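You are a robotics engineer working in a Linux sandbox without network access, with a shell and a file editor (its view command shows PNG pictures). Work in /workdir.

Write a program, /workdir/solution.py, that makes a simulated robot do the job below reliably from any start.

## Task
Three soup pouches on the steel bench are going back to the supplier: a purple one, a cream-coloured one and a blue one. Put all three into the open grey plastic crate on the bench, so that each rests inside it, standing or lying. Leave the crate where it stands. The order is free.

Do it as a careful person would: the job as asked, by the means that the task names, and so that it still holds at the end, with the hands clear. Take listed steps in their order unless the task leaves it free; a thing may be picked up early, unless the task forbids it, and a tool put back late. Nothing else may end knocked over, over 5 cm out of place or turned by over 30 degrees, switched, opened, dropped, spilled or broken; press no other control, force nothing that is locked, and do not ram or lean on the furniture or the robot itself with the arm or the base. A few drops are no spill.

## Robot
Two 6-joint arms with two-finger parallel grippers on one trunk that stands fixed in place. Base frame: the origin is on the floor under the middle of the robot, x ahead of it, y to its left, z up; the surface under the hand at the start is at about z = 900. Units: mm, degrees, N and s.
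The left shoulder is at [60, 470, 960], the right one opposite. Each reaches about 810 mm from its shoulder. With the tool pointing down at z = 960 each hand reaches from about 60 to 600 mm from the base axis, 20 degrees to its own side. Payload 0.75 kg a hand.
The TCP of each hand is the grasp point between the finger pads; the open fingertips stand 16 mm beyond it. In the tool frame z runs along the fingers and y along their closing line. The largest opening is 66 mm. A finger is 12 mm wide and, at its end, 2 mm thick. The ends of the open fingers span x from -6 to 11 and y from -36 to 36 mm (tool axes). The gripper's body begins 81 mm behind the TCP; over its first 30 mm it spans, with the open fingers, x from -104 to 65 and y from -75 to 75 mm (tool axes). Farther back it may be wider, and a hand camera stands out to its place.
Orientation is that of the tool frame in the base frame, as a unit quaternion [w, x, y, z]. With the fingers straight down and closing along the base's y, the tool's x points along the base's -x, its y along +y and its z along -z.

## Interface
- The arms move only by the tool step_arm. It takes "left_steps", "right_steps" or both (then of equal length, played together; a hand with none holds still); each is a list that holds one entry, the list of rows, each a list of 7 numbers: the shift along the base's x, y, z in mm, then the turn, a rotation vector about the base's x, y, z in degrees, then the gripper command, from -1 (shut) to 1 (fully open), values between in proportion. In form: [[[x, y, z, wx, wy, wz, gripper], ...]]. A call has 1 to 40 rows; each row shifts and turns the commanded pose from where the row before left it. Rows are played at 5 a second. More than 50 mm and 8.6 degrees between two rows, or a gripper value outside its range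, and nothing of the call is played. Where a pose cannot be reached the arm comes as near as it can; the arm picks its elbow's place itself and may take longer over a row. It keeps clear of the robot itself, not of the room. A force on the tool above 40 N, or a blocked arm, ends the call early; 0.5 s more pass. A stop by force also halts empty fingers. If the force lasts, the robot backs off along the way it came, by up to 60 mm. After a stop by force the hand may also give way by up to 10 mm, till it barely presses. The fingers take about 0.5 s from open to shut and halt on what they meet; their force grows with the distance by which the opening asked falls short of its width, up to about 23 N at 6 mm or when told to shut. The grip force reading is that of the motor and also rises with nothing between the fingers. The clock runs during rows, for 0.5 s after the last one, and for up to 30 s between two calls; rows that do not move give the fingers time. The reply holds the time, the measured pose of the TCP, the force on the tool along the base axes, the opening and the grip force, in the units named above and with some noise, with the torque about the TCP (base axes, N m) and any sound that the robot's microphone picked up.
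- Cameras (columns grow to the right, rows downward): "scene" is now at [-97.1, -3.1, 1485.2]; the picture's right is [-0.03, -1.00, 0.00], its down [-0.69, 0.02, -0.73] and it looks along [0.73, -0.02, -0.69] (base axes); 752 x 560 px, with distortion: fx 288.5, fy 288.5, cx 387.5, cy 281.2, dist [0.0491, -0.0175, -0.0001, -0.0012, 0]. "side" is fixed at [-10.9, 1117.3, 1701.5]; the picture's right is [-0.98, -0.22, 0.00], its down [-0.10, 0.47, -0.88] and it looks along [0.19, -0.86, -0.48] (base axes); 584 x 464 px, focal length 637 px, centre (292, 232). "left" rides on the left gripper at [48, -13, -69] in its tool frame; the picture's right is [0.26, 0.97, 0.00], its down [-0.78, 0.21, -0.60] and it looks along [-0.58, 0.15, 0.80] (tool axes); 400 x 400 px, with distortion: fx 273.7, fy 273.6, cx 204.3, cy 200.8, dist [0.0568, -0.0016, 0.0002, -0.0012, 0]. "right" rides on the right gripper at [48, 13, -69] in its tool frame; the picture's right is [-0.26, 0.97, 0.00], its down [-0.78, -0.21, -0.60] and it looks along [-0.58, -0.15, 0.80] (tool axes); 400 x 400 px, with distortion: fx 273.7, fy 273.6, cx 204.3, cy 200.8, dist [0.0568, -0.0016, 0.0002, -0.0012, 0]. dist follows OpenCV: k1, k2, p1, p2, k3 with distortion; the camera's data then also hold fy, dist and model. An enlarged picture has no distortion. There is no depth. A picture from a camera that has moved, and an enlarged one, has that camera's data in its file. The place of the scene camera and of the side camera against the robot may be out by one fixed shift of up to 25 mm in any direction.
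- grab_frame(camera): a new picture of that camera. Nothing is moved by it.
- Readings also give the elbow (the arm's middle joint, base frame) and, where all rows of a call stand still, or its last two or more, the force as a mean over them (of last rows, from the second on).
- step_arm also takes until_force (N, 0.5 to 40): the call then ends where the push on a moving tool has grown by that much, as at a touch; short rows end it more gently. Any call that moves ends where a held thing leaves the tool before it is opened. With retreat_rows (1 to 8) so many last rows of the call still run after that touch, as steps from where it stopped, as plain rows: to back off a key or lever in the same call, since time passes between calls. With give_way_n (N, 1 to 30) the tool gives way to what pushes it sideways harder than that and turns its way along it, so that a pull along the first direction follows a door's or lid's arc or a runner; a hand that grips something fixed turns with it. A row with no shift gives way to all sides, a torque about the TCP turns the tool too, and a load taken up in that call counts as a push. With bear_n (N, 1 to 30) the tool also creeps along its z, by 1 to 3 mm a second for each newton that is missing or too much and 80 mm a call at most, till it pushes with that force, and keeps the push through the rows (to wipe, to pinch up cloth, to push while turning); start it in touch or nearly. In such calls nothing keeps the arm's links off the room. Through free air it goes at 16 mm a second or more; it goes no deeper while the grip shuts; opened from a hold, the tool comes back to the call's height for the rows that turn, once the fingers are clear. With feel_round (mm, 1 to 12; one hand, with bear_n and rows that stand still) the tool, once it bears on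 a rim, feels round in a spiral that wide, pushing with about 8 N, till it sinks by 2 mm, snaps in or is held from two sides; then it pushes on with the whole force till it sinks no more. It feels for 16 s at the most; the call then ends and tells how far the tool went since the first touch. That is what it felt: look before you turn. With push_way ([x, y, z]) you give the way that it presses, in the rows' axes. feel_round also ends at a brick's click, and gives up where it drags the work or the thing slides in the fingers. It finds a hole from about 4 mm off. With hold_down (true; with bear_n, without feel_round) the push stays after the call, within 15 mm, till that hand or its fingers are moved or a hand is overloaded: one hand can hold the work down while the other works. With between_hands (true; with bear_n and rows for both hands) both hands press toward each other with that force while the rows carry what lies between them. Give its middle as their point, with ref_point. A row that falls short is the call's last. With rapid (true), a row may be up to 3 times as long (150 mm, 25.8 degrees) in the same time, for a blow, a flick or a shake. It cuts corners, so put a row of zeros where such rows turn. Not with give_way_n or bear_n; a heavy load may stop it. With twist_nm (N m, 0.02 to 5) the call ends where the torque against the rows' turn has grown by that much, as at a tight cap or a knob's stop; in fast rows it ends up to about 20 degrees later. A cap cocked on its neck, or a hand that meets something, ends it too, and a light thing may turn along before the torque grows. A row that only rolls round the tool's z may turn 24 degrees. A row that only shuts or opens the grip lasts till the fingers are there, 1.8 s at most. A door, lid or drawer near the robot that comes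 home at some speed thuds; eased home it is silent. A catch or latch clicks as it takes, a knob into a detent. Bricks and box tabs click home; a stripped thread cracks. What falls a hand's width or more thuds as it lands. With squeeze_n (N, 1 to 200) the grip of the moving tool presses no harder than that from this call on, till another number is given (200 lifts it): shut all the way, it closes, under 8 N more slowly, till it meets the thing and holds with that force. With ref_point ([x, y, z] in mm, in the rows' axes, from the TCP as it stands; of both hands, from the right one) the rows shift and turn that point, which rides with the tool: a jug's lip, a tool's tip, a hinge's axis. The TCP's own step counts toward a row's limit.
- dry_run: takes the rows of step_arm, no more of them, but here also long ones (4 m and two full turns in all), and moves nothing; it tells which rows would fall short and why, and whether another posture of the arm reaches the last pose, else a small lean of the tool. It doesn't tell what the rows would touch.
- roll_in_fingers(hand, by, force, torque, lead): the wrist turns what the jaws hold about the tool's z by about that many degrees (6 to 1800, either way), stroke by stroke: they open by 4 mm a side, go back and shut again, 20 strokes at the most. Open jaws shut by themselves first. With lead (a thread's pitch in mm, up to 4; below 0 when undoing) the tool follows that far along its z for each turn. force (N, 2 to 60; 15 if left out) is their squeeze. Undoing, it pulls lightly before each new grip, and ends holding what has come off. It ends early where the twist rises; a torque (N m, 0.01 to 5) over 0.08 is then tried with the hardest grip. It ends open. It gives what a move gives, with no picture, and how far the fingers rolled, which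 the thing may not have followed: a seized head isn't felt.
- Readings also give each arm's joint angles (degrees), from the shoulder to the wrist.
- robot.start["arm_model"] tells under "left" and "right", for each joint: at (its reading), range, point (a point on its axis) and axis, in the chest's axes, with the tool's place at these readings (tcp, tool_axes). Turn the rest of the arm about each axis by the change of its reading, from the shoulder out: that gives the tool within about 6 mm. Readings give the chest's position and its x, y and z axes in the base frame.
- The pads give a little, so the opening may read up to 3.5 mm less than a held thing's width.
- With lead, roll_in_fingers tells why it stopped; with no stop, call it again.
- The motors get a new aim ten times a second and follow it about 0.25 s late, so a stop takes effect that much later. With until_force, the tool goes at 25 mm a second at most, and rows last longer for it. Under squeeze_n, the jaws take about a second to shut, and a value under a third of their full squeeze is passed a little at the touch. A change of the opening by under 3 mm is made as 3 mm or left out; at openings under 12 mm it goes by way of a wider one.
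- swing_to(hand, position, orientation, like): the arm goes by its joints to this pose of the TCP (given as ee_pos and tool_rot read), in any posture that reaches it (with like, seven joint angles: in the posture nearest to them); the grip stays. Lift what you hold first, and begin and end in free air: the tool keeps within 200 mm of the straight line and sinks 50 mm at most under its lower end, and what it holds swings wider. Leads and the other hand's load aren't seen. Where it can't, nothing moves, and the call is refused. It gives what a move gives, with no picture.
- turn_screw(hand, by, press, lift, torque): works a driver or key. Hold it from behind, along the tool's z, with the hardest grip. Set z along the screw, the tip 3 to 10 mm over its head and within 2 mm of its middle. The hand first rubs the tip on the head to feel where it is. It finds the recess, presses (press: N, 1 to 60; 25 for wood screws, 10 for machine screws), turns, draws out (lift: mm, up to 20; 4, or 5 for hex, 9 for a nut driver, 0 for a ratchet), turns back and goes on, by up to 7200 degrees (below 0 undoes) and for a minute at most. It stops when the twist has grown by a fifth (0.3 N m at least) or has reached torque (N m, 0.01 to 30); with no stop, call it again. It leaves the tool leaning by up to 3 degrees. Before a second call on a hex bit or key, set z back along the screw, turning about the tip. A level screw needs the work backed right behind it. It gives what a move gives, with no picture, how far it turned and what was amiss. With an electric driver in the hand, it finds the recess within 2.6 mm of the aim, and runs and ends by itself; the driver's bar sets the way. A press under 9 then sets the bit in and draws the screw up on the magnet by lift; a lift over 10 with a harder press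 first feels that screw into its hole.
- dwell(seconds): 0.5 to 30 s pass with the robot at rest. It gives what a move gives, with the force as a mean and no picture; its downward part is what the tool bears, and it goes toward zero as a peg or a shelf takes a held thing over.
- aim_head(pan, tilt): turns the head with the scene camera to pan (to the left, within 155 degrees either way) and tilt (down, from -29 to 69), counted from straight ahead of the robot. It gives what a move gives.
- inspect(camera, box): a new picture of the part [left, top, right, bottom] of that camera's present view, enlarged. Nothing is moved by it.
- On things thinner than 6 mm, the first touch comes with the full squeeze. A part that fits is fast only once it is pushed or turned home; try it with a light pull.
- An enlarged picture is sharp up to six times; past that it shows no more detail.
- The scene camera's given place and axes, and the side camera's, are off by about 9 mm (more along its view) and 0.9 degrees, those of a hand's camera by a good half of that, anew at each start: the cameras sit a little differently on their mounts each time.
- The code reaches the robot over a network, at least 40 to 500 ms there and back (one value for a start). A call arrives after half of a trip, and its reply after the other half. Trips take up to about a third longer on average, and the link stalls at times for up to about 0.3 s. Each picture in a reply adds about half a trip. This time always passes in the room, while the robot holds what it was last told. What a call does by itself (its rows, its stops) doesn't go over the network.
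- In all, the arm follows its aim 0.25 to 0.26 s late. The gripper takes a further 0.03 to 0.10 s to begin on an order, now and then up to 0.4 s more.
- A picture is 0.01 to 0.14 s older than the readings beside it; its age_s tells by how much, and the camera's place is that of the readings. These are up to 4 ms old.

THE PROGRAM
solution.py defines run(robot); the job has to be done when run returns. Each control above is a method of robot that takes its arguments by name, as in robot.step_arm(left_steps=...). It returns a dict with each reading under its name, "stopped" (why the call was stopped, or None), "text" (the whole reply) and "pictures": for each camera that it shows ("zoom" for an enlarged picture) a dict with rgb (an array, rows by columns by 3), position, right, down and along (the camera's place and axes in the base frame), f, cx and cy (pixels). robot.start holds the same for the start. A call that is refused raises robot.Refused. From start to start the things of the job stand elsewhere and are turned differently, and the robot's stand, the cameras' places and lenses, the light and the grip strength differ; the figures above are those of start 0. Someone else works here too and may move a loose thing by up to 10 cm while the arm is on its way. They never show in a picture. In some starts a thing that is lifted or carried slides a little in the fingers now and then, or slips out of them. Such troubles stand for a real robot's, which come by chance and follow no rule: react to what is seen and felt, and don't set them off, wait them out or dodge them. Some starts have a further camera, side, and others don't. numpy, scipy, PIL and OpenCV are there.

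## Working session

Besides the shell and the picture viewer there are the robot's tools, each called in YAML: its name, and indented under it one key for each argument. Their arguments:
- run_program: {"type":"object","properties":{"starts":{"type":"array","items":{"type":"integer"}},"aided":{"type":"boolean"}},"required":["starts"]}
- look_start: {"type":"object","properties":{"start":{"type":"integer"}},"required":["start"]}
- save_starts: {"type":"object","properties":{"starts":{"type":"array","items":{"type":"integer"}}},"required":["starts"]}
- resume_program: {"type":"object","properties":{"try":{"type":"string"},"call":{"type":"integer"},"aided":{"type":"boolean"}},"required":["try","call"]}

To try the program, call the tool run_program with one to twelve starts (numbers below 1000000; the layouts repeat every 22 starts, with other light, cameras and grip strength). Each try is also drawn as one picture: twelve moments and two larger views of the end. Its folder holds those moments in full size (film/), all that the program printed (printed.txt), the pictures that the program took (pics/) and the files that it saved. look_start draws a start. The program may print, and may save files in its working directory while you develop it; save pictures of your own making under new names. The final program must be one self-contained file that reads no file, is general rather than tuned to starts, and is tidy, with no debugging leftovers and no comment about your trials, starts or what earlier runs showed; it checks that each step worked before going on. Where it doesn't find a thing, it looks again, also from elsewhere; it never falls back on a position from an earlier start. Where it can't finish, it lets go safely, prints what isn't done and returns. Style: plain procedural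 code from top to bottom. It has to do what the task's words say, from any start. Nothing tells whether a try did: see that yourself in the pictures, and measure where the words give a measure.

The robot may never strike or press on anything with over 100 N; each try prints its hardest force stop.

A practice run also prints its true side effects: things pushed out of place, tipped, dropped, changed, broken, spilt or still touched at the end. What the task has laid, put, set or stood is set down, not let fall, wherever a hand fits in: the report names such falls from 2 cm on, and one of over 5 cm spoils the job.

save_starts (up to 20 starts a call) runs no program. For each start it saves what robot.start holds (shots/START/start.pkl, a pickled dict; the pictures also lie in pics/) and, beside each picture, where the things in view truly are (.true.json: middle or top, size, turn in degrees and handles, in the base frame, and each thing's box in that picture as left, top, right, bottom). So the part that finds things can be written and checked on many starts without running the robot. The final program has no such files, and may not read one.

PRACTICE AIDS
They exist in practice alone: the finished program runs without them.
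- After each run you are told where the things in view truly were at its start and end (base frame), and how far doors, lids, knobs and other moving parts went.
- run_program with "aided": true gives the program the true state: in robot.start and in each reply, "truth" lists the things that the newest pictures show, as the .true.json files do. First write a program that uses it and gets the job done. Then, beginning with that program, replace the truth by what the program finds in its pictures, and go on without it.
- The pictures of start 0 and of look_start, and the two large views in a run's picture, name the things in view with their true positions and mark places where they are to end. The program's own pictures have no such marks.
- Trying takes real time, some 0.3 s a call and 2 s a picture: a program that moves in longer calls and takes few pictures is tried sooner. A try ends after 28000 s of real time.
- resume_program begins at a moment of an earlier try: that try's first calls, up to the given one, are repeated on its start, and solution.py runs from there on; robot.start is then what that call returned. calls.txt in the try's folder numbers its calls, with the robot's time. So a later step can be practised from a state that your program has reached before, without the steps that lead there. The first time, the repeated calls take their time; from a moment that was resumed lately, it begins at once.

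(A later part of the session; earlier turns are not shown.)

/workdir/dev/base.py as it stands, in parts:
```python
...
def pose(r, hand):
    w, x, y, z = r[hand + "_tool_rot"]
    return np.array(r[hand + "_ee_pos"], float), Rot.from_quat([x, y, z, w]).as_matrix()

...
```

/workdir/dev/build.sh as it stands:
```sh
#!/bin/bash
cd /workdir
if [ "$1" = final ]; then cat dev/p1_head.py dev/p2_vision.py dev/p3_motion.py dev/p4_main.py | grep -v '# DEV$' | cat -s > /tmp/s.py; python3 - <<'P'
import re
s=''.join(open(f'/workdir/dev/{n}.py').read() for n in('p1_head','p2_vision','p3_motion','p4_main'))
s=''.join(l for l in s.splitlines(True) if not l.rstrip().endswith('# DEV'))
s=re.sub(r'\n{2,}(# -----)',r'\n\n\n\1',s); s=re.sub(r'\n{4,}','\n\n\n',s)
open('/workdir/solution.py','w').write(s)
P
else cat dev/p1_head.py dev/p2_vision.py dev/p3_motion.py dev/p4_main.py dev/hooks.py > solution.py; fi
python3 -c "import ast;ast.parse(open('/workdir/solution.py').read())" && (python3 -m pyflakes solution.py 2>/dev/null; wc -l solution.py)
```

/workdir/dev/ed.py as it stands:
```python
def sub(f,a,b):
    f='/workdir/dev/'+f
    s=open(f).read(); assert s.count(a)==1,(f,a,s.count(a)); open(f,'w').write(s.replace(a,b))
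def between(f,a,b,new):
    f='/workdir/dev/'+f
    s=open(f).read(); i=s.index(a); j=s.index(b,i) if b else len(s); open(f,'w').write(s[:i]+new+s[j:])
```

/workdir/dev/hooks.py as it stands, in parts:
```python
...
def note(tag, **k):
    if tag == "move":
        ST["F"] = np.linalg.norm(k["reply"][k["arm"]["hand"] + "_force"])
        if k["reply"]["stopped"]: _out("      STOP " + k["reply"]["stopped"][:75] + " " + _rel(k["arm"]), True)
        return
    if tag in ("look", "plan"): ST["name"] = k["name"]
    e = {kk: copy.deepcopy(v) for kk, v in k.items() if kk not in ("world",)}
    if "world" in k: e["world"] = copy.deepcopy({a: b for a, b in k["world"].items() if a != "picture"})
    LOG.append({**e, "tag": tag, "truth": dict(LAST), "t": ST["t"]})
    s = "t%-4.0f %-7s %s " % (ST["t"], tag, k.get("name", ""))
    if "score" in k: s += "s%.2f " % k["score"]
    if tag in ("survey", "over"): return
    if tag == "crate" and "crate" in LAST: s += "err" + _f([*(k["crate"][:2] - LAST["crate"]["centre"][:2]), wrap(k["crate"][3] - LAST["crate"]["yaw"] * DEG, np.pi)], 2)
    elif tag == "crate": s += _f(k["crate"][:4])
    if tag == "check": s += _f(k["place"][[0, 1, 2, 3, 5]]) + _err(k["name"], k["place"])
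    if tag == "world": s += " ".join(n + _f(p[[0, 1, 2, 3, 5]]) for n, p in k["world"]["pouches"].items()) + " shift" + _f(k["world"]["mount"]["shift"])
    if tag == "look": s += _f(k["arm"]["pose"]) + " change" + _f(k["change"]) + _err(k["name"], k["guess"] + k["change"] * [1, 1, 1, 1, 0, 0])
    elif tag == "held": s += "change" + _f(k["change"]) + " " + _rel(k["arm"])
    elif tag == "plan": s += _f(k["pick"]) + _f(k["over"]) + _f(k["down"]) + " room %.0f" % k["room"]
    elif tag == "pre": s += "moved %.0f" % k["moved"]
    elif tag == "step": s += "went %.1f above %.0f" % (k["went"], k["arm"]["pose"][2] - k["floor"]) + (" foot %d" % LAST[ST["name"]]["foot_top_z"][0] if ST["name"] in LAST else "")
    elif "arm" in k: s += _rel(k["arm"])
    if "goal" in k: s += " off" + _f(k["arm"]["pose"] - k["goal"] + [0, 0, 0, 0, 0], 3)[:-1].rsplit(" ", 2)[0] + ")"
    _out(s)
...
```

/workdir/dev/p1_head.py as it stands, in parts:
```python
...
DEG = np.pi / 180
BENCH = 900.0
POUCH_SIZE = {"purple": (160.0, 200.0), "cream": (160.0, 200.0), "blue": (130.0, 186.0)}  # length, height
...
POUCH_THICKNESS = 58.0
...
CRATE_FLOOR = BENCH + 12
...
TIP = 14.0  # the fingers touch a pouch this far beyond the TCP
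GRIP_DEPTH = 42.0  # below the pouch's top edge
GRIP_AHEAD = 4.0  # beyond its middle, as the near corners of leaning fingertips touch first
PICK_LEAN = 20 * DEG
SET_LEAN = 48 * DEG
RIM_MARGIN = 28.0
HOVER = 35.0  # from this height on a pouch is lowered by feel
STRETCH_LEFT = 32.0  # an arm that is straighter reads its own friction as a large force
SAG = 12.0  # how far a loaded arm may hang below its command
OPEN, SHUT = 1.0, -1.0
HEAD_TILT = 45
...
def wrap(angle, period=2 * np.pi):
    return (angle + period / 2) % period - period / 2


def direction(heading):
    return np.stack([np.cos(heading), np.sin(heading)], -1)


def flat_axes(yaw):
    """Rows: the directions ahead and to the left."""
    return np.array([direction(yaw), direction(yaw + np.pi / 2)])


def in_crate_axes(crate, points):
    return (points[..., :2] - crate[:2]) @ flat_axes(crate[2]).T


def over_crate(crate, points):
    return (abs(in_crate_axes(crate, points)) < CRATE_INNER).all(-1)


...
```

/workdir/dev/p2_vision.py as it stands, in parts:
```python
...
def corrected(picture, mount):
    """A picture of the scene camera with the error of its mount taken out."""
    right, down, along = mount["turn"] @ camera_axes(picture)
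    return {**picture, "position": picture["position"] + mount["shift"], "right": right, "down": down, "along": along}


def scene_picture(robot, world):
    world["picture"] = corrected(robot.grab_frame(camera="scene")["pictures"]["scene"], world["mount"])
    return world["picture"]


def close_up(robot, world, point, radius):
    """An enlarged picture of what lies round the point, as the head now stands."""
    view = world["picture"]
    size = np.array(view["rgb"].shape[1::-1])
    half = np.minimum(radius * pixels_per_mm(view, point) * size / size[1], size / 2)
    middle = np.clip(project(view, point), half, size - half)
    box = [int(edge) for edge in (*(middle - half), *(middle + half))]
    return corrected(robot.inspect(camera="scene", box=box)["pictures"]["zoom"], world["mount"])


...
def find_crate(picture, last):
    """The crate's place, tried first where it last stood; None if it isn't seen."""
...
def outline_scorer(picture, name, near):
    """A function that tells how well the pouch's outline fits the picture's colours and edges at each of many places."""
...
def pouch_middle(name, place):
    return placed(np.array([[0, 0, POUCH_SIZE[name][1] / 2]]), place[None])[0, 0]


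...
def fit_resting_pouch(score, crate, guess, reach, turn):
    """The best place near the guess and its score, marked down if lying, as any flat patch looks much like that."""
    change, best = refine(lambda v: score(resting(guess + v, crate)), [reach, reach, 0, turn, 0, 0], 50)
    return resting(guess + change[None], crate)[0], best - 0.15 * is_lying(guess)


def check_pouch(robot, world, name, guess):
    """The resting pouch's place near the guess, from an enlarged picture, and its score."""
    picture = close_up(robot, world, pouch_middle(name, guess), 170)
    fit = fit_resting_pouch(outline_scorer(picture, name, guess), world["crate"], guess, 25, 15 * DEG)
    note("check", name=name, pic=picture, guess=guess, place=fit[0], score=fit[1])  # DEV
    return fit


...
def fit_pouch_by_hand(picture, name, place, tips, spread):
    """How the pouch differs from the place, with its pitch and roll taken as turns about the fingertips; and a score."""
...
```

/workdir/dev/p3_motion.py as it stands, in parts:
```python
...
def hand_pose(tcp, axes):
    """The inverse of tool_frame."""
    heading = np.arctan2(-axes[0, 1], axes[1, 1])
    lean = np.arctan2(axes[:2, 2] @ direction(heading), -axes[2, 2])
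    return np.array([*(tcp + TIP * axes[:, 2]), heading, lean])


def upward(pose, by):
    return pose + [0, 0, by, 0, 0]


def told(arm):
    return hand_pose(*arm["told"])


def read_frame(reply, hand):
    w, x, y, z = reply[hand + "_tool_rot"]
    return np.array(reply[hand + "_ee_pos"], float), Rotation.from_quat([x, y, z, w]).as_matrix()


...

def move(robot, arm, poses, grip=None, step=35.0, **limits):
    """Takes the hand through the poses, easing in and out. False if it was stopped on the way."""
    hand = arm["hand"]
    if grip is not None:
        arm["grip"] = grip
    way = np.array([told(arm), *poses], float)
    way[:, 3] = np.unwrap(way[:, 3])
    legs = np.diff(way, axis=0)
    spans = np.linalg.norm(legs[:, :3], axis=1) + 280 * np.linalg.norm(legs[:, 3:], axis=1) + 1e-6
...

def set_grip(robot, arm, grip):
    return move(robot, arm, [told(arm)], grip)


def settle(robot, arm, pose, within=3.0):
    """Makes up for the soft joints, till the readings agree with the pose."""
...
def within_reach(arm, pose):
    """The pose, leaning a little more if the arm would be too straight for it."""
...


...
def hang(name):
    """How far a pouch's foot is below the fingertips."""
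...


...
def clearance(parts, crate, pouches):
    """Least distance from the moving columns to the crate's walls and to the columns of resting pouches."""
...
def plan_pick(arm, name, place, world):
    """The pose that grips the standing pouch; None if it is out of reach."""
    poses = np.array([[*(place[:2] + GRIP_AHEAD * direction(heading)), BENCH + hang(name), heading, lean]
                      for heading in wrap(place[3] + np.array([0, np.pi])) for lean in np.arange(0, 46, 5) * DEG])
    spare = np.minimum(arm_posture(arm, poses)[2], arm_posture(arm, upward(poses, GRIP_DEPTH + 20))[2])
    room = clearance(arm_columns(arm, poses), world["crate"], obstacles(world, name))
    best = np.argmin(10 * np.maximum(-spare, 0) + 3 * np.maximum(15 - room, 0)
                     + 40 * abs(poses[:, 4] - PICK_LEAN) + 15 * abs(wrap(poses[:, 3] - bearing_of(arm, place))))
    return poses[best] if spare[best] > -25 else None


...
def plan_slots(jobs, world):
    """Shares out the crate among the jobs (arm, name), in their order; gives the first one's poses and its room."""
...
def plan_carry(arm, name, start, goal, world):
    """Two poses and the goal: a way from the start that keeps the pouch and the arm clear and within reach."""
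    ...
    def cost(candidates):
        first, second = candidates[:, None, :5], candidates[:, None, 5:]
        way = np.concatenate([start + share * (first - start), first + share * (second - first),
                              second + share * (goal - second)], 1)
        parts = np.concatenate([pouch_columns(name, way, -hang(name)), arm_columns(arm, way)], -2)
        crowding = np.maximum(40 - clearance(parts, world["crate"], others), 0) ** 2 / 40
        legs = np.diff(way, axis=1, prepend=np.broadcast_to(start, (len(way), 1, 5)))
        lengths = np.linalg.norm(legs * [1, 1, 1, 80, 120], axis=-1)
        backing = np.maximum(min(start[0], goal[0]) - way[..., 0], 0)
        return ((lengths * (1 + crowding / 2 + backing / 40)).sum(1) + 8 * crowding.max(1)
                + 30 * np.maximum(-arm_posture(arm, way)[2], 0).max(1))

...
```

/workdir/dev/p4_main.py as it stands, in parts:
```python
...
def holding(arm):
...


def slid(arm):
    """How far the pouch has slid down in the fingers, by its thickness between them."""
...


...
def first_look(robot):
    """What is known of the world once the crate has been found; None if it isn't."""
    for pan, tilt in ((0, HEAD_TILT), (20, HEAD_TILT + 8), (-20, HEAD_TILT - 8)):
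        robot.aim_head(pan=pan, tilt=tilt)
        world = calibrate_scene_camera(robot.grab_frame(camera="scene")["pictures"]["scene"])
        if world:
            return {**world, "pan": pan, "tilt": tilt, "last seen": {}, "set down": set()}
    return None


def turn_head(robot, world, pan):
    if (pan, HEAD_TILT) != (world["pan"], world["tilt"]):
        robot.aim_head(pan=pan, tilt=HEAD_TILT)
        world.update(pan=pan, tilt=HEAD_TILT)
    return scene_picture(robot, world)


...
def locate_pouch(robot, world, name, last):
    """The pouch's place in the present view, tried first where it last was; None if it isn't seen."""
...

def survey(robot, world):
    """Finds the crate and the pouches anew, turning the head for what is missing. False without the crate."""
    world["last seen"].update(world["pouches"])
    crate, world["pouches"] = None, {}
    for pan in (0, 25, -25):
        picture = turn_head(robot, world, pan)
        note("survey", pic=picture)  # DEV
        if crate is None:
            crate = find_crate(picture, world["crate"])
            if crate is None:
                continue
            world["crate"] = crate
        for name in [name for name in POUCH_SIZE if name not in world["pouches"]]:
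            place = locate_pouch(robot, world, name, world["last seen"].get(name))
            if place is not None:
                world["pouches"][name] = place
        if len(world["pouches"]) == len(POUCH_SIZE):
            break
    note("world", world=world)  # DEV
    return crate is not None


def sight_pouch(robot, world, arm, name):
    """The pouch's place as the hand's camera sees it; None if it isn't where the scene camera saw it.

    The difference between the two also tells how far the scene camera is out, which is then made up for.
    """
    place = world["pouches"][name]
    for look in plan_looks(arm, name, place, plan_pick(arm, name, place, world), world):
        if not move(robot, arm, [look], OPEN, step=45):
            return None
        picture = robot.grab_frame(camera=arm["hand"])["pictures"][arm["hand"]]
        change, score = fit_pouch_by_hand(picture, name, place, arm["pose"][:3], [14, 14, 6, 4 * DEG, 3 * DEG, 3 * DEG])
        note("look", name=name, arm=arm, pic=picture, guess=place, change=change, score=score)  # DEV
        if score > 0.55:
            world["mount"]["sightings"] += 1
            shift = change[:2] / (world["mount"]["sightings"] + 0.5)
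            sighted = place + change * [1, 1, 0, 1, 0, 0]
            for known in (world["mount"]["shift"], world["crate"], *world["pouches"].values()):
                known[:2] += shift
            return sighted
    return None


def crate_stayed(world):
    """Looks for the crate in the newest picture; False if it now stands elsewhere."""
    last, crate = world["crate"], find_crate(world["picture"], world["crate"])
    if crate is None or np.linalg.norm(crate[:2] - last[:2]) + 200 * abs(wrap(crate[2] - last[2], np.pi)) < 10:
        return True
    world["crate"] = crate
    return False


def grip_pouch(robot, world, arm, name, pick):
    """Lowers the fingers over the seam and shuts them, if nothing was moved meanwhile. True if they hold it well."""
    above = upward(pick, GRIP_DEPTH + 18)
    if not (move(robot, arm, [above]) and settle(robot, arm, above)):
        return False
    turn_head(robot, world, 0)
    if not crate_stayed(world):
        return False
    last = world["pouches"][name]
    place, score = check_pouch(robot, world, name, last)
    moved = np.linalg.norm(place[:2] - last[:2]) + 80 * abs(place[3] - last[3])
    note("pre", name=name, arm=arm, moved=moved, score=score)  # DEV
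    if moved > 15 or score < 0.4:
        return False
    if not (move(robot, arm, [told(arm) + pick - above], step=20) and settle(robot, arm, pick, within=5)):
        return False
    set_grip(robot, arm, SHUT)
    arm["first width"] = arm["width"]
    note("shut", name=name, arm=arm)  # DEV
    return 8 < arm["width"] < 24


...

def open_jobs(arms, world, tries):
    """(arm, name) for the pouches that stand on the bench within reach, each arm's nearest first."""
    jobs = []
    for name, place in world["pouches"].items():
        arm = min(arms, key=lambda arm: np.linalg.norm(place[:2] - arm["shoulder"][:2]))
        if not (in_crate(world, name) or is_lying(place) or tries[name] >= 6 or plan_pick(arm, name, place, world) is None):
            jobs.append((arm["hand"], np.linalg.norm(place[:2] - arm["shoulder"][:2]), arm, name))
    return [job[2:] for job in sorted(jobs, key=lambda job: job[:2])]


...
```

```bash
cd /workdir/dev && mkdir -p bak && cp p1_head.py p2_vision.py p3_motion.py p4_main.py hooks.py bak/ && cat > /tmp/e1.py <<'EOF'
from ed import *
sub('p1_head.py','GRIP_DEPTH = 42.0','GRIP_DEPTH = 53.0')
sub('p1_head.py','GRIP_AHEAD = 4.0  # beyond its middle, as the near corners of leaning fingertips touch first\n','')
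sub('p1_head.py','RIM_MARGIN = 28.0','RIM_MARGIN = 34.0')
sub('p1_head.py','HOVER = 35.0','LIFT = GRIP_DEPTH + 19  # the fingertips are then clear above a standing pouch\nHOVER = 35.0')

between('p3_motion.py','def move(','def set_grip','''def spaced(way, step):
    """Poses along the way, at most a step apart and closer together toward both ends."""
    way = np.array(way, float)
    way[:, 3] = np.unwrap(way[:, 3])
    legs = np.diff(way, axis=0)
    spans = np.linalg.norm(legs[:, :3], axis=1) + 310 * np.linalg.norm(legs[:, 3:], axis=1) + 1e-6
    ramp = min(3, int(spans.sum() / step))
    count = int(np.ceil(spans.sum() / step)) + ramp
    speeds = np.minimum(np.arange(1, count + 1), np.arange(count, 0, -1)).clip(max=ramp + 1)
    marks = spans.sum() * np.cumsum(speeds) / speeds.sum()
    return np.column_stack([np.interp(marks, np.append(0, np.cumsum(spans)), column) for column in way.T])


def move(robot, arm, poses, grip=None, step=35.0):
    """Takes the hand through the poses, easing in and out. False if it was stopped on the way."""
    hand = arm["hand"]
    if grip is not None:
        arm["grip"] = grip
    rows = []
    tcp, axes = arm["told"]
    for next_tcp, next_axes in map(tool_frame, spaced([told(arm), *poses], step)):
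        turn = Rotation.from_matrix(next_axes @ axes.T).as_rotvec(degrees=True)
        rows.append([*map(float, next_tcp - tcp), *map(float, turn), float(arm["grip"])])
        tcp, axes = next_tcp, next_axes
    rows += [[0.0] * 6 + [float(arm["grip"])]] * (1 if grip is None else 4)
    arm["told"] = tcp, axes
    for first in range(0, len(rows), 40):
        reply = robot.step_arm(**{hand + "_steps": [rows[first:first + 40]]})
        frame = read_frame(reply, hand)
        arm["pose"], arm["width"] = hand_pose(*frame), reply[hand + "_gripper_width"]
        note("move", arm=arm, reply=reply)  # DEV
        if reply["stopped"]:
            arm["told"] = frame
            return False
    return True


''')
sub('p3_motion.py','[[*(place[:2] + GRIP_AHEAD * direction(heading)), BENCH + hang(name), heading, lean]','[[*place[:2], BENCH + hang(name), heading, lean]')
sub('p3_motion.py','upward(poses, GRIP_DEPTH + 20)','upward(poses, LIFT)')
sub('p3_motion.py','np.maximum(40 - clearance(parts, world["crate"], others), 0) ** 2 / 40','np.maximum(46 - clearance(parts, world["crate"], others), 0) ** 2 / 40')

sub('p2_vision.py','world["crate"], guess, 25, 15 * DEG)','world["crate"], guess, 40, 15 * DEG)')

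between('p4_main.py','def grip_pouch','def open_jobs','''def pouch_stayed(robot, world, name):
    """False if the pouch's outline is gone from its place, or fits clearly better somewhere near it."""
    last = world["pouches"][name]
    picture = close_up(robot, world, pouch_middle(name, last), 170)
    score = outline_scorer(picture, name, last)
    there = fit_resting_pouch(score, world["crate"], last, 6, 4 * DEG)[1]
    nearby = fit_resting_pouch(score, world["crate"], last, 60, 25 * DEG)[1]
    note("pre", name=name, pic=picture, guess=last, score=there, nearby=nearby)  # DEV
    return there > max(0.3, nearby - 0.12)


def grip_pouch(robot, world, arm, name, pick):
    """Lowers the fingers over the seam and shuts them, if nothing was moved meanwhile. True if they hold it well."""
    above = upward(pick, LIFT)
    if not (move(robot, arm, [above]) and settle(robot, arm, above)):
        return False
    turn_head(robot, world, 0)
    if not crate_stayed(world):
        return False
    if world["doubts"][name] < 2 and not pouch_stayed(robot, world, name):  # the arm may only be hiding it
        world["doubts"][name] += 1
        return False
    if not (move(robot, arm, [told(arm) + pick - above], step=20) and settle(robot, arm, pick, within=5)):
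        return False
    set_grip(robot, arm, SHUT)
    arm["first width"], arm["trail"] = arm["width"], [pick]
    note("shut", name=name, arm=arm)  # DEV
    return 9 < arm["width"] < 28


def carry(robot, arm, way, step):
    """Takes the pouch through the poses, making up for the arm's sag and its own slide. False if it is lost or held up.

    After a stop the rest is tried with more lean, which bends the arm. The poses passed are kept as the way back.
    """
    poses = spaced([arm["trail"][-1], *way], step)
    for extra in (0, 4 * DEG, 8 * DEG):
        goals = [within_reach(arm, upward(pose, slid(arm))) + [0, 0, SAG, 0, extra] for pose in poses]
        free = move(robot, arm, goals, step=step)
        note("way", arm=arm, goal=goals[-1])  # DEV
        passed = len(poses) if free else np.linalg.norm(poses[:, :3] - arm["pose"][:3], axis=1).argmin()
        arm["trail"] += list(poses[:passed])
        poses = poses[passed:]
        if free or not holding(arm):
            return holding(arm) and arm["pose"][2] < goals[-1][2] + 20
    return False


def lower_till_borne(robot, arm, floor):
    """Lowers the hand in short steps till it follows no more, at about the height given or on something higher."""
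    halts = 0
    for _ in range(50):
        before = arm["pose"][2]
        free = move(robot, arm, [upward(told(arm), -8)], step=12)
        halts = halts + 1 if before - arm["pose"][2] < 3 or not free else 0
        above = arm["pose"][2] - slid(arm) - floor
        note("step", arm=arm, went=before - arm["pose"][2], floor=floor + slid(arm))  # DEV
        if not holding(arm) or halts >= (1 if above < 15 else 3) or above < -25:
            return


def let_go(robot, arm):
    """Eases the push, opens the fingers by a little and then further, and draws them up off the pouch."""
    if holding(arm):
        move(robot, arm, [upward(told(arm), 5)])
    if arm["grip"] == SHUT:
        set_grip(robot, arm, min((arm["width"] + 10) / 33 - 1, OPEN))
        set_grip(robot, arm, max(arm["grip"], 0.3))
    up = upward(told(arm), LIFT + 25)
    up[:2] -= 35 * np.sin(up[4]) * direction(up[3])
    up[2] = min(up[2], max(told(arm)[2], BENCH + 280))
    up = within_reach(arm, up)
    move(robot, arm, [up], step=20)
    move(robot, arm, [up], OPEN)


def put_back(robot, arm):
    """Stands a pouch that is still held where it was taken from."""
    pick = arm["trail"][0]
    if holding(arm):
        carry(robot, arm, [upward(pick, 20), *(pose for pose in arm["trail"] if pose[2] > pick[2] + 20)][::-1], 30)
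    if holding(arm):
        lower_till_borne(robot, arm, pick[2])


def set_in_crate(robot, world, arm, name, over, down):
    """Sees where the pouch really hangs, and lowers it into its slot. True once the crate bears it."""
    tips = arm["pose"][:3]
    place = np.array([*tips[:2], tips[2] - hang(name) - slid(arm), arm["pose"][3], 0, 0])
    picture = close_up(robot, world, place[:3] + [0, 0, 100], 170)
    change, score = fit_pouch_by_hand(picture, name, place, tips, [9, 9, 7, 3 * DEG, 9 * DEG, 2 * DEG])
    note("held", name=name, arm=arm, pic=picture, guess=place, change=change, score=score)  # DEV
    error = np.append(change[:3], [0, 0]) if score > 0.4 else np.zeros(5)
    over, down = over - error * [1, 1, 0, 0, 0], down - error
    entry = over + (down - over) * [0.3, 0.3, 0.35, 0, 0.35]
    if not carry(robot, arm, [over, entry, upward(down, HOVER)], 26):
        return False
    lower_till_borne(robot, arm, down[2])
    note("touch", name=name, arm=arm)  # DEV
    if not holding(arm) or arm["pose"][2] > down[2] + slid(arm) + POUCH_THICKNESS + 10:
        return False
    world["pouches"][name] = np.array([*(arm["pose"][:2] + error[:2]), CRATE_FLOOR, down[3], 0, 0])
    world["set down"].add(name)
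    return True


def transfer(robot, world, jobs):
    """One try at the first job. It ends with the pouch borne by the crate or the bench, or out of the fingers."""
    arm, name = jobs[0]
    place = sight_pouch(robot, world, arm, name)
    pick = None if place is None else plan_pick(arm, name, place, world)
    if pick is None:
        return
    lifted = upward(pick, LIFT)
    over, down, room = plan_slots(jobs, world)
    way = plan_carry(arm, name, lifted, over, world)
    note("plan", name=name, pick=pick, over=over, down=down, room=room)  # DEV
    if not grip_pouch(robot, world, arm, name, pick):
        return
    if not carry(robot, arm, [lifted], 15) or slid(arm) > 15:
        put_back(robot, arm)
        return
    for _ in range(3):
        if not carry(robot, arm, way, 38):
            break
        scene_picture(robot, world)
        note("over", pic=world["picture"])  # DEV
        if not crate_stayed(world):
            start, (over, down, room) = over, plan_slots(jobs, world)
            way = plan_carry(arm, name, start, over, world)
        elif set_in_crate(robot, world, arm, name, over, down):
            return
        else:
            way = [over]
        if not holding(arm):
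            return
    put_back(robot, arm)


''')
sub('p4_main.py','"last seen": {}, "set down": set()}','"last seen": {}, "set down": set(),\n                    "doubts": dict.fromkeys(POUCH_SIZE, 0)}')
sub('hooks.py','''elif tag == "pre": s += "moved %.0f" % k["moved"]''','''elif tag == "pre": s += "nearby %.2f" % k["nearby"]''')
EOF
PYTHONPATH=. python3 /tmp/e1.py && ./build.sh && cat t_plan.py && grep -n GRIP_AHEAD *.py
```

```text
984 solution.py
import sys; sys.path.insert(0,'dev'); sys.path.insert(0,'.')
from solution import *
from solution import _f
from truth import load
import time
for i in map(int,sys.argv[1:]):
    s,T=load(i); arms=[new_arm(s,h) for h in('left','right')]
    w={'crate':np.array([*T['crate']['centre'][:2],T['crate']['yaw']*DEG]),'pouches':{n:np.array([*T[n]['centre'][:2],900,T[n]['yaw']*DEG,0,0]) for n in POUCH_SIZE}}
    out=[]; t0=time.time()
    while True:
        jobs=open_jobs(arms,w,dict.fromkeys(POUCH_SIZE,0))
        if not jobs: break
        arm,n=jobs[0]; pick=plan_pick(arm,n,w['pouches'][n],w); L=plan_looks(arm,n,w['pouches'][n],pick,w)
        over,down,room=plan_slots(jobs,w); way=plan_carry(arm,n,upward(pick,25),over,w)
        W=np.concatenate([np.linspace(a,b,12) for a,b in zip([upward(pick,25)]+way[:2],way)])
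        c=clearance(np.concatenate([pouch_columns(n,W,-hang(n)),arm_columns(arm,W)],-2),w['crate'],obstacles(w,n)).min()
        out.append('%s look %s pickL%d overL%d room %.0f way %.0f'%(n[0],[(round(wrap(l[3]-pick[3])/DEG),round(l[4]/DEG),round(arm_posture(arm,l)[2])) for l in L],pick[4]/DEG+.5,over[4]/DEG,room,c))
        w['pouches'][n]=np.array([*down[:2],912,down[3],0,0])
    print(i,' | '.join(out),'%.0fs'%(time.time()-t0),flush=True)
aided_main.py:62:            pick[:2] += GRIP_AHEAD * direction(pick[3])
old_p1.py:24:GRIP_AHEAD = 6.0  # beyond its middle, as the near corners of leaning fingertips touch first
```

```bash
cd /workdir/dev && cat > /tmp/e2.py <<'EOF'
from ed import *
between('p4_main.py','def survey(','def sight_pouch','''def track_crate(world):
    """How far the crate has gone, by the newest picture; None if it isn't seen. What stands in it goes along."""
    last, crate = world["crate"], find_crate(world["picture"], world["crate"])
    if crate is None:
        return None
    turn = wrap(crate[2] - last[2], np.pi)
    for place in {**world["last seen"], **world["pouches"]}.values():
        if over_crate(last, place):
            place[:2] = crate[:2] + in_crate_axes(last, place) @ flat_axes(last[2] + turn)
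            place[3] += turn
    world["crate"] = crate
    return np.linalg.norm(crate[:2] - last[:2]) + 200 * abs(turn)


def crate_stayed(robot, world):
    turn_head(robot, world, 0)
    return (track_crate(world) or 0) < 12


def survey(robot, world):
    """Finds the crate and the pouches anew, turning the head for what is missing. False without the crate."""
    world["last seen"].update(world["pouches"])
    crate_seen, world["pouches"] = False, {}
    for pan in (0, 25, -25):
        turn_head(robot, world, pan)
        note("survey", pic=world["picture"])  # DEV
        crate_seen = crate_seen or track_crate(world) is not None
        for name in [name for name in POUCH_SIZE if crate_seen and name not in world["pouches"]]:
            place = locate_pouch(robot, world, name, world["last seen"].get(name))
            if place is not None:
                world["pouches"][name] = place
        if len(world["pouches"]) == len(POUCH_SIZE):
            break
    note("world", world=world)  # DEV
    return crate_seen


''')
between('p4_main.py','def crate_stayed(world)','def pouch_stayed','')
sub('p4_main.py','''    turn_head(robot, world, 0)
    if not crate_stayed(world):
        return False
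''','''    if not crate_stayed(robot, world):
        return False
''')
sub('p4_main.py','''        world.update(pan=pan, tilt=HEAD_TILT)
    return scene_picture(robot, world)
''','''        world.update(pan=pan, tilt=HEAD_TILT)
    world["picture"] = corrected(robot.grab_frame(camera="scene")["pictures"]["scene"], world["mount"])
''')
sub('p4_main.py','def turn_head(robot, world, pan):\n','def look_ahead(robot, world, pan):\n    """Takes a new picture with the scene camera, its head turned by the pan."""\n')
s=open('/workdir/dev/p4_main.py').read().replace('turn_head(','look_ahead(').replace('look_ahead(','take_view('); open('/workdir/dev/p4_main.py','w').write(s)
between('p2_vision.py','def scene_picture','def close_up','')
sub('p4_main.py','arm["width"], [pick]','arm["width"], [upward(pick, 20)]')
between('p4_main.py','    for extra in (0, 4 * DEG, 8 * DEG):','def lower_till_borne','''    for extra in (0, 4 * DEG, 8 * DEG):
        if not holding(arm):
            break
        goals = [within_reach(arm, upward(pose, slid(arm))) + [0, 0, SAG, 0, extra] for pose in poses]
        free = move(robot, arm, goals, step=step)
        note("way", arm=arm, goal=goals[-1])  # DEV
        passed = len(poses) if free else np.linalg.norm(poses[:, :3] - arm["pose"][:3], axis=1).argmin()
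        arm["trail"] += list(poses[:passed])
        if free:
            return holding(arm) and arm["pose"][2] < goals[-1][2] + 20
        poses = poses[passed:]
    return False


def carry_back(robot, arm, keep):
    """Takes the pouch back the way it came, till only so many poses of that way are left."""
    carry(robot, arm, arm["trail"][keep - 1:][::-1], 28)
    del arm["trail"][keep:]


''')
between('p4_main.py','def put_back','def set_in_crate','')
between('p4_main.py','    if not carry(robot, arm, [lifted], 15)','def open_jobs','''    if carry(robot, arm, [lifted], 15) and slid(arm) < 15:
        for _ in range(3):
            if not carry(robot, arm, way, 38):
                break
            way_over = len(arm["trail"])
            if not crate_stayed(robot, world):
                over, down, room = plan_slots(jobs, world)
                way = plan_carry(arm, name, arm["trail"][-1], over, world)
            elif set_in_crate(robot, world, arm, name, over, down):
                return
            else:
                carry_back(robot, arm, way_over)
                way = [over]
    carry_back(robot, arm, 1)
    if holding(arm):
        lower_till_borne(robot, arm, pick[2])


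''')
EOF
PYTHONPATH=. python3 /tmp/e2.py && ./build.sh && sed -i 's/upward(pick,25)/upward(pick,LIFT)/g' t_plan.py && cd .. && (OMP_NUM_THREADS=1 python3 dev/t_plan.py 0 1 2 3 4 5 6 7 8 9 10 > /tmp/o1.txt 2>&1 & OMP_NUM_THREADS=1 python3 dev/t_plan.py 11 12 13 14 15 16 17 18 19 20 21 > /tmp/o2.txt 2>&1; wait; sed -E 's/look \[[^]]*\] //g' /tmp/o1.txt /tmp/o2.txt)
```

```text
982 solution.py
0 b pickL20 overL58 room 38 way 45 | p pickL20 overL60 room 41 way 42 | c pickL20 overL59 room 54 way 45 26s
1 b pickL20 overL58 room 46 way 45 | p pickL20 overL65 room 47 way 44 | c pickL20 overL42 room 55 way 45 28s
2 b pickL20 overL51 room 48 way 32 | p pickL20 overL58 room 47 way 44 | c pickL20 overL52 room 52 way 45 29s
3 p pickL20 overL72 room 33 way 37 | b pickL20 overL63 room 36 way 36 | c pickL20 overL61 room 37 way 37 29s
4 b pickL20 overL69 room 34 way 45 | p pickL20 overL73 room 30 way 30 | c pickL20 overL43 room 57 way 45 23s
5 b pickL20 overL60 room 44 way 44 | p pickL20 overL61 room 42 way 44 | c pickL20 overL60 room 47 way 45 26s
6 b pickL20 overL65 room 37 way 44 | p pickL20 overL68 room 42 way 44 | c pickL20 overL62 room 38 way 39 25s
7 p pickL20 overL57 room 41 way 45 | b pickL20 overL52 room 39 way 39 | c pickL20 overL55 room 56 way 46 26s
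8 b pickL20 overL57 room 40 way 45 | p pickL20 overL69 room 34 way 38 | c pickL25 overL64 room 35 way 41 28s
9 b pickL20 overL62 room 44 way 44 | p pickL20 overL67 room 40 way 40 | c pickL20 overL52 room 43 way 43 26s
10 b pickL20 overL57 room 51 way 44 | p pickL20 overL57 room 48 way 43 | c pickL20 overL43 room 54 way 45 24s
11 p pickL20 overL71 room 31 way 44 | b pickL20 overL63 room 33 way 33 | c pickL20 overL56 room 32 way 32 27s
12 b pickL20 overL58 room 54 way 40 | p pickL20 overL57 room 53 way 44 | c pickL20 overL50 room 50 way 45 29s
13 b pickL20 overL62 room 42 way 34 | p pickL20 overL72 room 45 way 26 | c pickL20 overL48 room 52 way 45 27s
14 b pickL20 overL66 room 40 way 44 | p pickL20 overL67 room 43 way 40 | c pickL20 overL53 room 37 way 37 30s
15 b pickL20 overL59 room 40 way 44 | p pickL20 overL60 room 41 way 40 | c pickL20 overL59 room 40 way 40 27s
16 b pickL15 overL50 room 56 way 44 | p pickL20 overL50 room 52 way 41 | c pickL20 overL43 room 53 way 36 24s
17 b pickL10 overL62 room 32 way 44 | p pickL20 overL67 room 41 way 41 | c pickL20 overL68 room 39 way 39 26s
18 b pickL20 overL57 room 38 way 44 | p pickL20 overL66 room 42 way 37 | c pickL20 overL62 room 52 way 44 26s
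19 b pickL20 overL50 room 49 way 45 | p pickL40 overL56 room 47 way 43 | c pickL20 overL66 room 41 way 43 26s
20 p pickL20 overL61 room 41 way 45 | b pickL20 overL57 room 39 way 41 | c pickL20 overL61 room 45 way 45 24s
21 p pickL20 overL57 room 52 way 45 | b pickL20 overL48 room 44 way 43 | c pickL20 overL50 room 52 way 25 23s
```

run_program:
  starts: [11,14,15,16,18,19,23,26]
  aided: true

```text
start 11: the program ran to its end; ended at 235 s after 96 calls; force stops 0; side effects: none; picture: runs/014_start11/film.png
truly, at the start (base frame, mm): pepper bisque pouch middle [368.0, 219.0, 1000.0], turned 63.0 degrees; returns crate middle [497.0, -72.0, 985.0], turned -172.0 degrees; spinach soup pouch middle [442.0, -344.0, 1000.0], turned -93.0 degrees; broccoli soup pouch middle [515.0, 394.0, 993.0], turned 3.0 degrees; sponge middle [628.0, -490.0, 916.0]; thermometer key middle [630.0, 420.0, 919.0], slid to -0.0 (shut 0.0, open 2.0); probe thermometer middle [630.0, 330.0, 909.0], turned -90.0 degrees; tub lid middle [645.0, 570.0, 904.0], turned -90.0 degrees
truly, at the end (base frame, mm): pepper bisque pouch middle [475.0, -19.0, 1012.0], turned 151.0 degrees; returns crate middle [497.0, -72.0, 985.0], turned -172.0 degrees; spinach soup pouch middle [573.0, -130.0, 1012.0], turned -163.0 degrees; broccoli soup pouch middle [385.0, -72.0, 1005.0], turned -65.0 degrees
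truly, parts that move: thermometer key slides from 0 (shut) to 2 (open) mm: -0 at the start, -0 to -0 on the way, -0 at the end; printer switch turns from -24 (shut) to 24 (open) degrees: -24 at the start, -24 to -24 on the way, -24 at the end; feed key slides from 0 (shut) to 2 (open) mm: -0 at the start, -0 to -0 on the way, -0 at the end; soup kettle heat dial turns from 210 (shut) to 0 (open) degrees: 140 at the start, 140 to 140 on the way, 140 at the end; print key slides from 0 (shut) to 2 (open) mm: -0 at the start, -0 to -0 on the way, -0 at the end; shop scale tare button slides from 0 (shut) to 2 (open) mm: -0 at the start, -0 to -0 on the way, -0 at the end; top bench drawer unit drawer slides from 0 (shut) to 635 (open) mm: 0 at the start, 0 to 0 on the way, 0 at the end; printer cover turns from 0 (shut) to 100 (open) degrees: -0 at the start, -0 to -0 on the way, -0 at the end
All three pouches are in the crate.
looks 3 plans 3 helds 3

start 14: the program ran to its end; ended at 262 s after 93 calls; force stops 0; side effects: none; picture: runs/014_start14/film.png
truly, at the start (base frame, mm): pepper bisque pouch middle [364.0, 194.0, 1000.0], turned 53.0 degrees; returns crate middle [422.0, -89.0, 985.0], turned 10.0 degrees; spinach soup pouch middle [399.0, -391.0, 1000.0], turned 143.0 degrees; broccoli soup pouch middle [428.0, 399.0, 993.0], turned 123.0 degrees; thermometer key middle [580.0, 470.0, 919.0], slid to -0.0 (shut 0.0, open 2.0); sponge middle [578.0, -440.0, 916.0]; probe thermometer middle [580.0, 380.0, 909.0], turned -90.0 degrees; tub lid middle [595.0, 620.0, 904.0], turned -90.0 degrees; printer switch middle [670.0, 430.0, 918.0], turned to -24.0 degrees (shut -24.0, open 24.0); feed key middle [699.0, 445.0, 954.0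], slid to -0.0 (shut 0.0, open 2.0); print key middle [699.0, 515.0, 954.0], slid to -0.0 (shut 0.0, open 2.0)
truly, at the end (base frame, mm): pepper bisque pouch middle [314.0, -114.0, 1012.0], turned 114.0 degrees; returns crate middle [422.0, -89.0, 985.0], turned 10.0 degrees; spinach soup pouch middle [516.0, -131.0, 1012.0], turned -142.0 degrees; broccoli soup pouch middle [397.0, -61.0, 1005.0], turned 137.0 degrees
truly, parts that move: thermometer key slides from 0 (shut) to 2 (open) mm: -0 at the start, -0 to -0 on the way, -0 at the end; printer switch turns from -24 (shut) to 24 (open) degrees: -24 at the start, -24 to -24 on the way, -24 at the end; feed key slides from 0 (shut) to 2 (open) mm: -0 at the start, -0 to -0 on the way, -0 at the end; print key slides from 0 (shut) to 2 (open) mm: -0 at the start, -0 to -0 on the way, -0 at the end; shop scale tare button slides from 0 (shut) to 2 (open) mm: -0 at the start, -0 to -0 on the way, -0 at the end; top bench drawer unit drawer slides from 0 (shut) to 635 (open) mm: 0 at the start, 0 to 0 on the way, 0 at the end; soup kettle heat dial turns from 210 (shut) to 0 (open) degrees: 140 at the start, 140 to 140 on the way, 140 at the end
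All three pouches are in the crate.
looks 3 plans 3 helds 3

start 15: the program ran to its end; ended at 247 s after 107 calls; force stops 0; side effects: bisque pouch was dropped, not set down; pepper bisque pouch was let fall 9 cm into its place; picture: runs/014_start15/film.png
truly, at the start (base frame, mm): pepper bisque pouch middle [415.0, 244.0, 1000.0], turned -10.0 degrees; returns crate middle [424.0, -50.0, 985.0], turned -170.0 degrees; spinach soup pouch middle [372.0, -379.0, 1000.0], turned -79.0 degrees; broccoli soup pouch middle [445.0, 381.0, 993.0], turned 75.0 degrees; thermometer key middle [580.0, 470.0, 919.0], slid to -0.0 (shut 0.0, open 2.0); sponge middle [578.0, -440.0, 916.0]; probe thermometer middle [580.0, 380.0, 909.0], turned -90.0 degrees; tub lid middle [595.0, 620.0, 904.0], turned -90.0 degrees; printer switch middle [670.0, 430.0, 918.0], turned to -24.0 degrees (shut -24.0, open 24.0); feed key middle [699.0, 445.0, 954.0], slid to -0.0 (shut 0.0, open 2.0); print key middle [699.0, 515.0, 954.0], slid to -0.0 (shut 0.0, open 2.0)
truly, at the end (base frame, mm): pepper bisque pouch middle [428.0, 396.0, 916.0], turned -13.0 degrees; returns crate middle [424.0, -50.0, 985.0], turned -170.0 degrees; spinach soup pouch middle [398.0, -106.0, 1012.0], turned -180.0 degrees; broccoli soup pouch middle [419.0, 8.0, 1005.0], turned -22.0 degrees
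truly, parts that move: thermometer key slides from 0 (shut) to 2 (open) mm: -0 at the start, -0 to -0 on the way, -0 at the end; printer switch turns from -24 (shut) to 24 (open) degrees: -24 at the start, -24 to -24 on the way, -24 at the end; feed key slides from 0 (shut) to 2 (open) mm: -0 at the start, -0 to -0 on the way, -0 at the end; print key slides from 0 (shut) to 2 (open) mm: -0 at the start, -0 to -0 on the way, -0 at the end; top bench drawer unit drawer slides from 0 (shut) to 635 (open) mm: 0 at the start, 0 to 0 on the way, 0 at the end; shop scale tare button slides from 0 (shut) to 2 (open) mm: -0 at the start, -0 to -0 on the way, -0 at the end; printer cover turns from 0 (shut) to 100 (open) degrees: -0 at the start, -0 to -0 on the way, -0 at the end; soup kettle heat dial turns from 210 (shut) to 0 (open) degrees: 140 at the start, 140 to 140 on the way, 140 at the end
      STOP stopped in row 9 (left hand): the held thing left the tool; the commanded p (405 243 1128 -11 20) w0.0 F5 | ahead -6 aside 154 down 212 dyaw -2 tilt 98 foot 871
Not done, as not in the crate: purple
looks 4 plans 4 helds 2

start 16: the program ran to its end; ended at 217 s after 98 calls; force stops 0; side effects: none; picture: runs/014_start16/film.png
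truly, at the start (base frame, mm): pepper bisque pouch middle [372.0, 231.0, 1000.0], turned -155.0 degrees; returns crate middle [340.0, -50.0, 985.0], turned -90.0 degrees; spinach soup pouch middle [303.0, -330.0, 1000.0], turned -29.0 degrees; broccoli soup pouch middle [402.0, 385.0, 993.0], turned 52.0 degrees; thermometer key middle [530.0, 470.0, 919.0], slid to -0.0 (shut 0.0, open 2.0); sponge middle [528.0, -440.0, 916.0]; probe thermometer middle [530.0, 380.0, 909.0], turned -90.0 degrees; tub lid middle [545.0, 620.0, 904.0], turned -90.0 degrees; printer switch middle [620.0, 430.0, 918.0], turned to -24.0 degrees (shut -24.0, open 24.0); feed key middle [649.0, 445.0, 954.0], slid to -0.0 (shut 0.0, open 2.0); print key middle [649.0, 515.0, 954.0], slid to -0.0 (shut 0.0, open 2.0); soup kettle heat dial middle [618.0, -270.0, 952.0], turned to 140.0 degrees (shut 210.0, open 0.0)
truly, at the end (base frame, mm): pepper bisque pouch middle [286.0, -5.0, 1012.0], turned 98.0 degrees; returns crate middle [340.0, -50.0, 985.0], turned -90.0 degrees; spinach soup pouch middle [335.0, -154.0, 1012.0], turned 5.0 degrees; broccoli soup pouch middle [394.0, -13.0, 1005.0], turned -76.0 degrees
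truly, parts that move: thermometer key slides from 0 (shut) to 2 (open) mm: -0 at the start, -0 to -0 on the way, -0 at the end; printer switch turns from -24 (shut) to 24 (open) degrees: -24 at the start, -24 to -24 on the way, -24 at the end; feed key slides from 0 (shut) to 2 (open) mm: -0 at the start, -0 to -0 on the way, -0 at the end; print key slides from 0 (shut) to 2 (open) mm: -0 at the start, -0 to -0 on the way, -0 at the end; soup kettle heat dial turns from 210 (shut) to 0 (open) degrees: 140 at the start, 140 to 140 on the way, 140 at the end; top bench drawer unit drawer slides from 0 (shut) to 635 (open) mm: 0 at the start, 0 to 0 on the way, 0 at the end; shop scale tare button slides from 0 (shut) to 2 (open) mm: -0 at the start, -0 to -0 on the way, -0 at the end; printer cover turns from 0 (shut) to 100 (open) degrees: -0 at the start, -0 to -0 on the way, -0 at the end
All three pouches are in the crate.
looks 3 plans 3 helds 3

start 18: the program ran to its end; ended at 236 s after 92 calls; force stops 0; side effects: none; picture: runs/014_start18/film.png
truly, at the start (base frame, mm): pepper bisque pouch middle [338.0, 165.0, 1000.0], turned -99.0 degrees; returns crate middle [371.0, -100.0, 985.0], turned -179.0 degrees; spinach soup pouch middle [348.0, -441.0, 1000.0], turned -37.0 degrees; broccoli soup pouch middle [403.0, 372.0, 993.0], turned -139.0 degrees; thermometer key middle [530.0, 470.0, 919.0], slid to -0.0 (shut 0.0, open 2.0); sponge middle [528.0, -440.0, 916.0]; probe thermometer middle [530.0, 380.0, 909.0], turned -90.0 degrees; tub lid middle [545.0, 620.0, 904.0], turned -90.0 degrees; printer switch middle [620.0, 430.0, 918.0], turned to -24.0 degrees (shut -24.0, open 24.0); feed key middle [649.0, 445.0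, 954.0], slid to -0.0 (shut 0.0, open 2.0); print key middle [649.0, 515.0, 954.0], slid to -0.0 (shut 0.0, open 2.0)
truly, at the end (base frame, mm): pepper bisque pouch middle [252.0, -104.0, 1012.0], turned -69.0 degrees; returns crate middle [371.0, -100.0, 985.0], turned -179.0 degrees; spinach soup pouch middle [435.0, -143.0, 1012.0], turned 43.0 degrees; broccoli soup pouch middle [340.0, -33.0, 1005.0], turned 151.0 degrees
truly, parts that move: thermometer key slides from 0 (shut) to 2 (open) mm: -0 at the start, -0 to -0 on the way, -0 at the end; printer switch turns from -24 (shut) to 24 (open) degrees: -24 at the start, -24 to -24 on the way, -24 at the end; feed key slides from 0 (shut) to 2 (open) mm: -0 at the start, -0 to -0 on the way, -0 at the end; print key slides from 0 (shut) to 2 (open) mm: -0 at the start, -0 to -0 on the way, -0 at the end; top bench drawer unit drawer slides from 0 (shut) to 635 (open) mm: 0 at the start, 0 to 0 on the way, 0 at the end
All three pouches are in the crate.
looks 3 plans 3 helds 3

start 19: the program ran to its end; ended at 223 s after 96 calls; force stops 0; side effects: none; picture: runs/014_start19/film.png
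truly, at the start (base frame, mm): pepper bisque pouch middle [501.0, 358.0, 1000.0], turned 82.0 degrees; returns crate middle [462.0, 69.0, 985.0], turned 2.0 degrees; spinach soup pouch middle [338.0, -276.0, 1000.0], turned -65.0 degrees; broccoli soup pouch middle [390.0, 513.0, 993.0], turned -168.0 degrees; probe thermometer middle [580.0, 480.0, 909.0], turned -90.0 degrees; thermometer key middle [580.0, 570.0, 919.0], slid to -0.0 (shut 0.0, open 2.0); sponge middle [578.0, -340.0, 916.0]; printer switch middle [670.0, 530.0, 918.0], turned to -24.0 degrees (shut -24.0, open 24.0)
truly, at the end (base frame, mm): pepper bisque pouch middle [450.0, 53.0, 1012.0], turned 99.0 degrees; returns crate middle [462.0, 69.0, 985.0], turned 2.0 degrees; spinach soup pouch middle [349.0, 68.0, 1012.0], turned -96.0 degrees; broccoli soup pouch middle [552.0, 47.0, 1005.0], turned 121.0 degrees
truly, parts that move: thermometer key slides from 0 (shut) to 2 (open) mm: -0 at the start, -0 to -0 on the way, -0 at the end; printer switch turns from -24 (shut) to 24 (open) degrees: -24 at the start, -24 to -24 on the way, -24 at the end; feed key slides from 0 (shut) to 2 (open) mm: -0 at the start, -0 to -0 on the way, -0 at the end; print key slides from 0 (shut) to 2 (open) mm: -0 at the start, -0 to -0 on the way, -0 at the end; top bench drawer unit drawer slides from 0 (shut) to 635 (open) mm: 0 at the start, 0 to 0 on the way, 0 at the end; soup kettle heat dial turns from 210 (shut) to 0 (open) degrees: 140 at the start, 140 to 140 on the way, 140 at the end; dial turns from 0 (shut) to 355 (open) degrees: 0 at the start, 0 to 0 on the way, 0 at the end
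All three pouches are in the crate.
looks 3 plans 3 helds 3

start 23: the program ran to its end; ended at 214 s after 94 calls; force stops 0; side effects: none; picture: runs/014_start23/film.png
truly, at the start (base frame, mm): pepper bisque pouch middle [354.0, 166.0, 1000.0], turned 9.0 degrees; returns crate middle [420.0, -107.0, 985.0], turned 95.0 degrees; spinach soup pouch middle [372.0, -485.0, 1000.0], turned 110.0 degrees; broccoli soup pouch middle [447.0, 321.0, 993.0], turned 173.0 degrees; sponge middle [578.0, -490.0, 916.0]; thermometer key middle [580.0, 420.0, 919.0], slid to -0.0 (shut 0.0, open 2.0); probe thermometer middle [580.0, 330.0, 909.0], turned -90.0 degrees; tub lid middle [595.0, 570.0, 904.0], turned -90.0 degrees; soup kettle heat dial middle [668.0, -320.0, 952.0], turned to 140.0 degrees (shut 210.0, open 0.0); print key middle [699.0, 465.0, 954.0], slid to -0.0 (shut 0.0, open 2.0)
truly, at the end (base frame, mm): pepper bisque pouch middle [356.0, -62.0, 1012.0], turned -80.0 degrees; returns crate middle [420.0, -107.0, 985.0], turned 95.0 degrees; spinach soup pouch middle [431.0, -208.0, 1012.0], turned -160.0 degrees; broccoli soup pouch middle [463.0, -29.0, 1005.0], turned 124.0 degrees
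truly, parts that move: thermometer key slides from 0 (shut) to 2 (open) mm: -0 at the start, -0 to -0 on the way, -0 at the end; soup kettle heat dial turns from 210 (shut) to 0 (open) degrees: 140 at the start, 140 to 140 on the way, 140 at the end; print key slides from 0 (shut) to 2 (open) mm: -0 at the start, -0 to -0 on the way, -0 at the end; printer switch turns from -24 (shut) to 24 (open) degrees: -24 at the start, -24 to -24 on the way, -24 at the end; feed key slides from 0 (shut) to 2 (open) mm: -0 at the start, -0 to -0 on the way, -0 at the end; top bench drawer unit drawer slides from 0 (shut) to 635 (open) mm: 0 at the start, 0 to 0 on the way, 0 at the end; shop scale tare button slides from 0 (shut) to 2 (open) mm: -0 at the start, -0 to -0 on the way, -0 at the end
All three pouches are in the crate.
looks 3 plans 3 helds 3

start 26: the program ran to its end; ended at 373 s after 164 calls; force stops 0; side effects: none; picture: runs/014_start26/film.png
truly, at the start (base frame, mm): pepper bisque pouch middle [420.0, 131.0, 1000.0], turned -17.0 degrees; returns crate middle [442.0, -156.0, 985.0], turned -89.0 degrees; spinach soup pouch middle [395.0, -447.0, 1000.0], turned 177.0 degrees; broccoli soup pouch middle [328.0, 356.0, 993.0], turned 136.0 degrees; sponge middle [578.0, -490.0, 916.0]; thermometer key middle [580.0, 420.0, 919.0], slid to -0.0 (shut 0.0, open 2.0); probe thermometer middle [580.0, 330.0, 909.0], turned -90.0 degrees; tub lid middle [595.0, 570.0, 904.0], turned -90.0 degrees; soup kettle heat dial middle [668.0, -320.0, 952.0], turned to 140.0 degrees (shut 210.0, open 0.0); print key middle [699.0, 465.0, 954.0], slid to -0.0 (shut 0.0, open 2.0)
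truly, at the end (base frame, mm): pepper bisque pouch middle [433.0, -62.0, 1012.0], turned -46.0 degrees; returns crate middle [442.0, -156.0, 985.0], turned -89.0 degrees; spinach soup pouch middle [449.0, -240.0, 1012.0], turned -146.0 degrees; broccoli soup pouch middle [363.0, -103.0, 1005.0], turned 126.0 degrees
truly, parts that move: thermometer key slides from 0 (shut) to 2 (open) mm: -0 at the start, -0 to -0 on the way, -0 at the end; soup kettle heat dial turns from 210 (shut) to 0 (open) degrees: 140 at the start, 140 to 140 on the way, 140 at the end; print key slides from 0 (shut) to 2 (open) mm: -0 at the start, -0 to -0 on the way, -0 at the end; printer switch turns from -24 (shut) to 24 (open) degrees: -24 at the start, -24 to -24 on the way, -24 at the end; feed key slides from 0 (shut) to 2 (open) mm: -0 at the start, -0 to -0 on the way, -0 at the end; top bench drawer unit drawer slides from 0 (shut) to 635 (open) mm: 0 at the start, 0 to 0 on the way, 0 at the end
      STOP stopped in row 9 (left hand): the held thing left the tool; the commanded p (311 359 1113 -45 20) w0.0 F5 | ahead -21 aside 19 down 120 dyaw 58 tilt 0 foot 900
All three pouches are in the crate.
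looks 6 plans 6 helds 3
```

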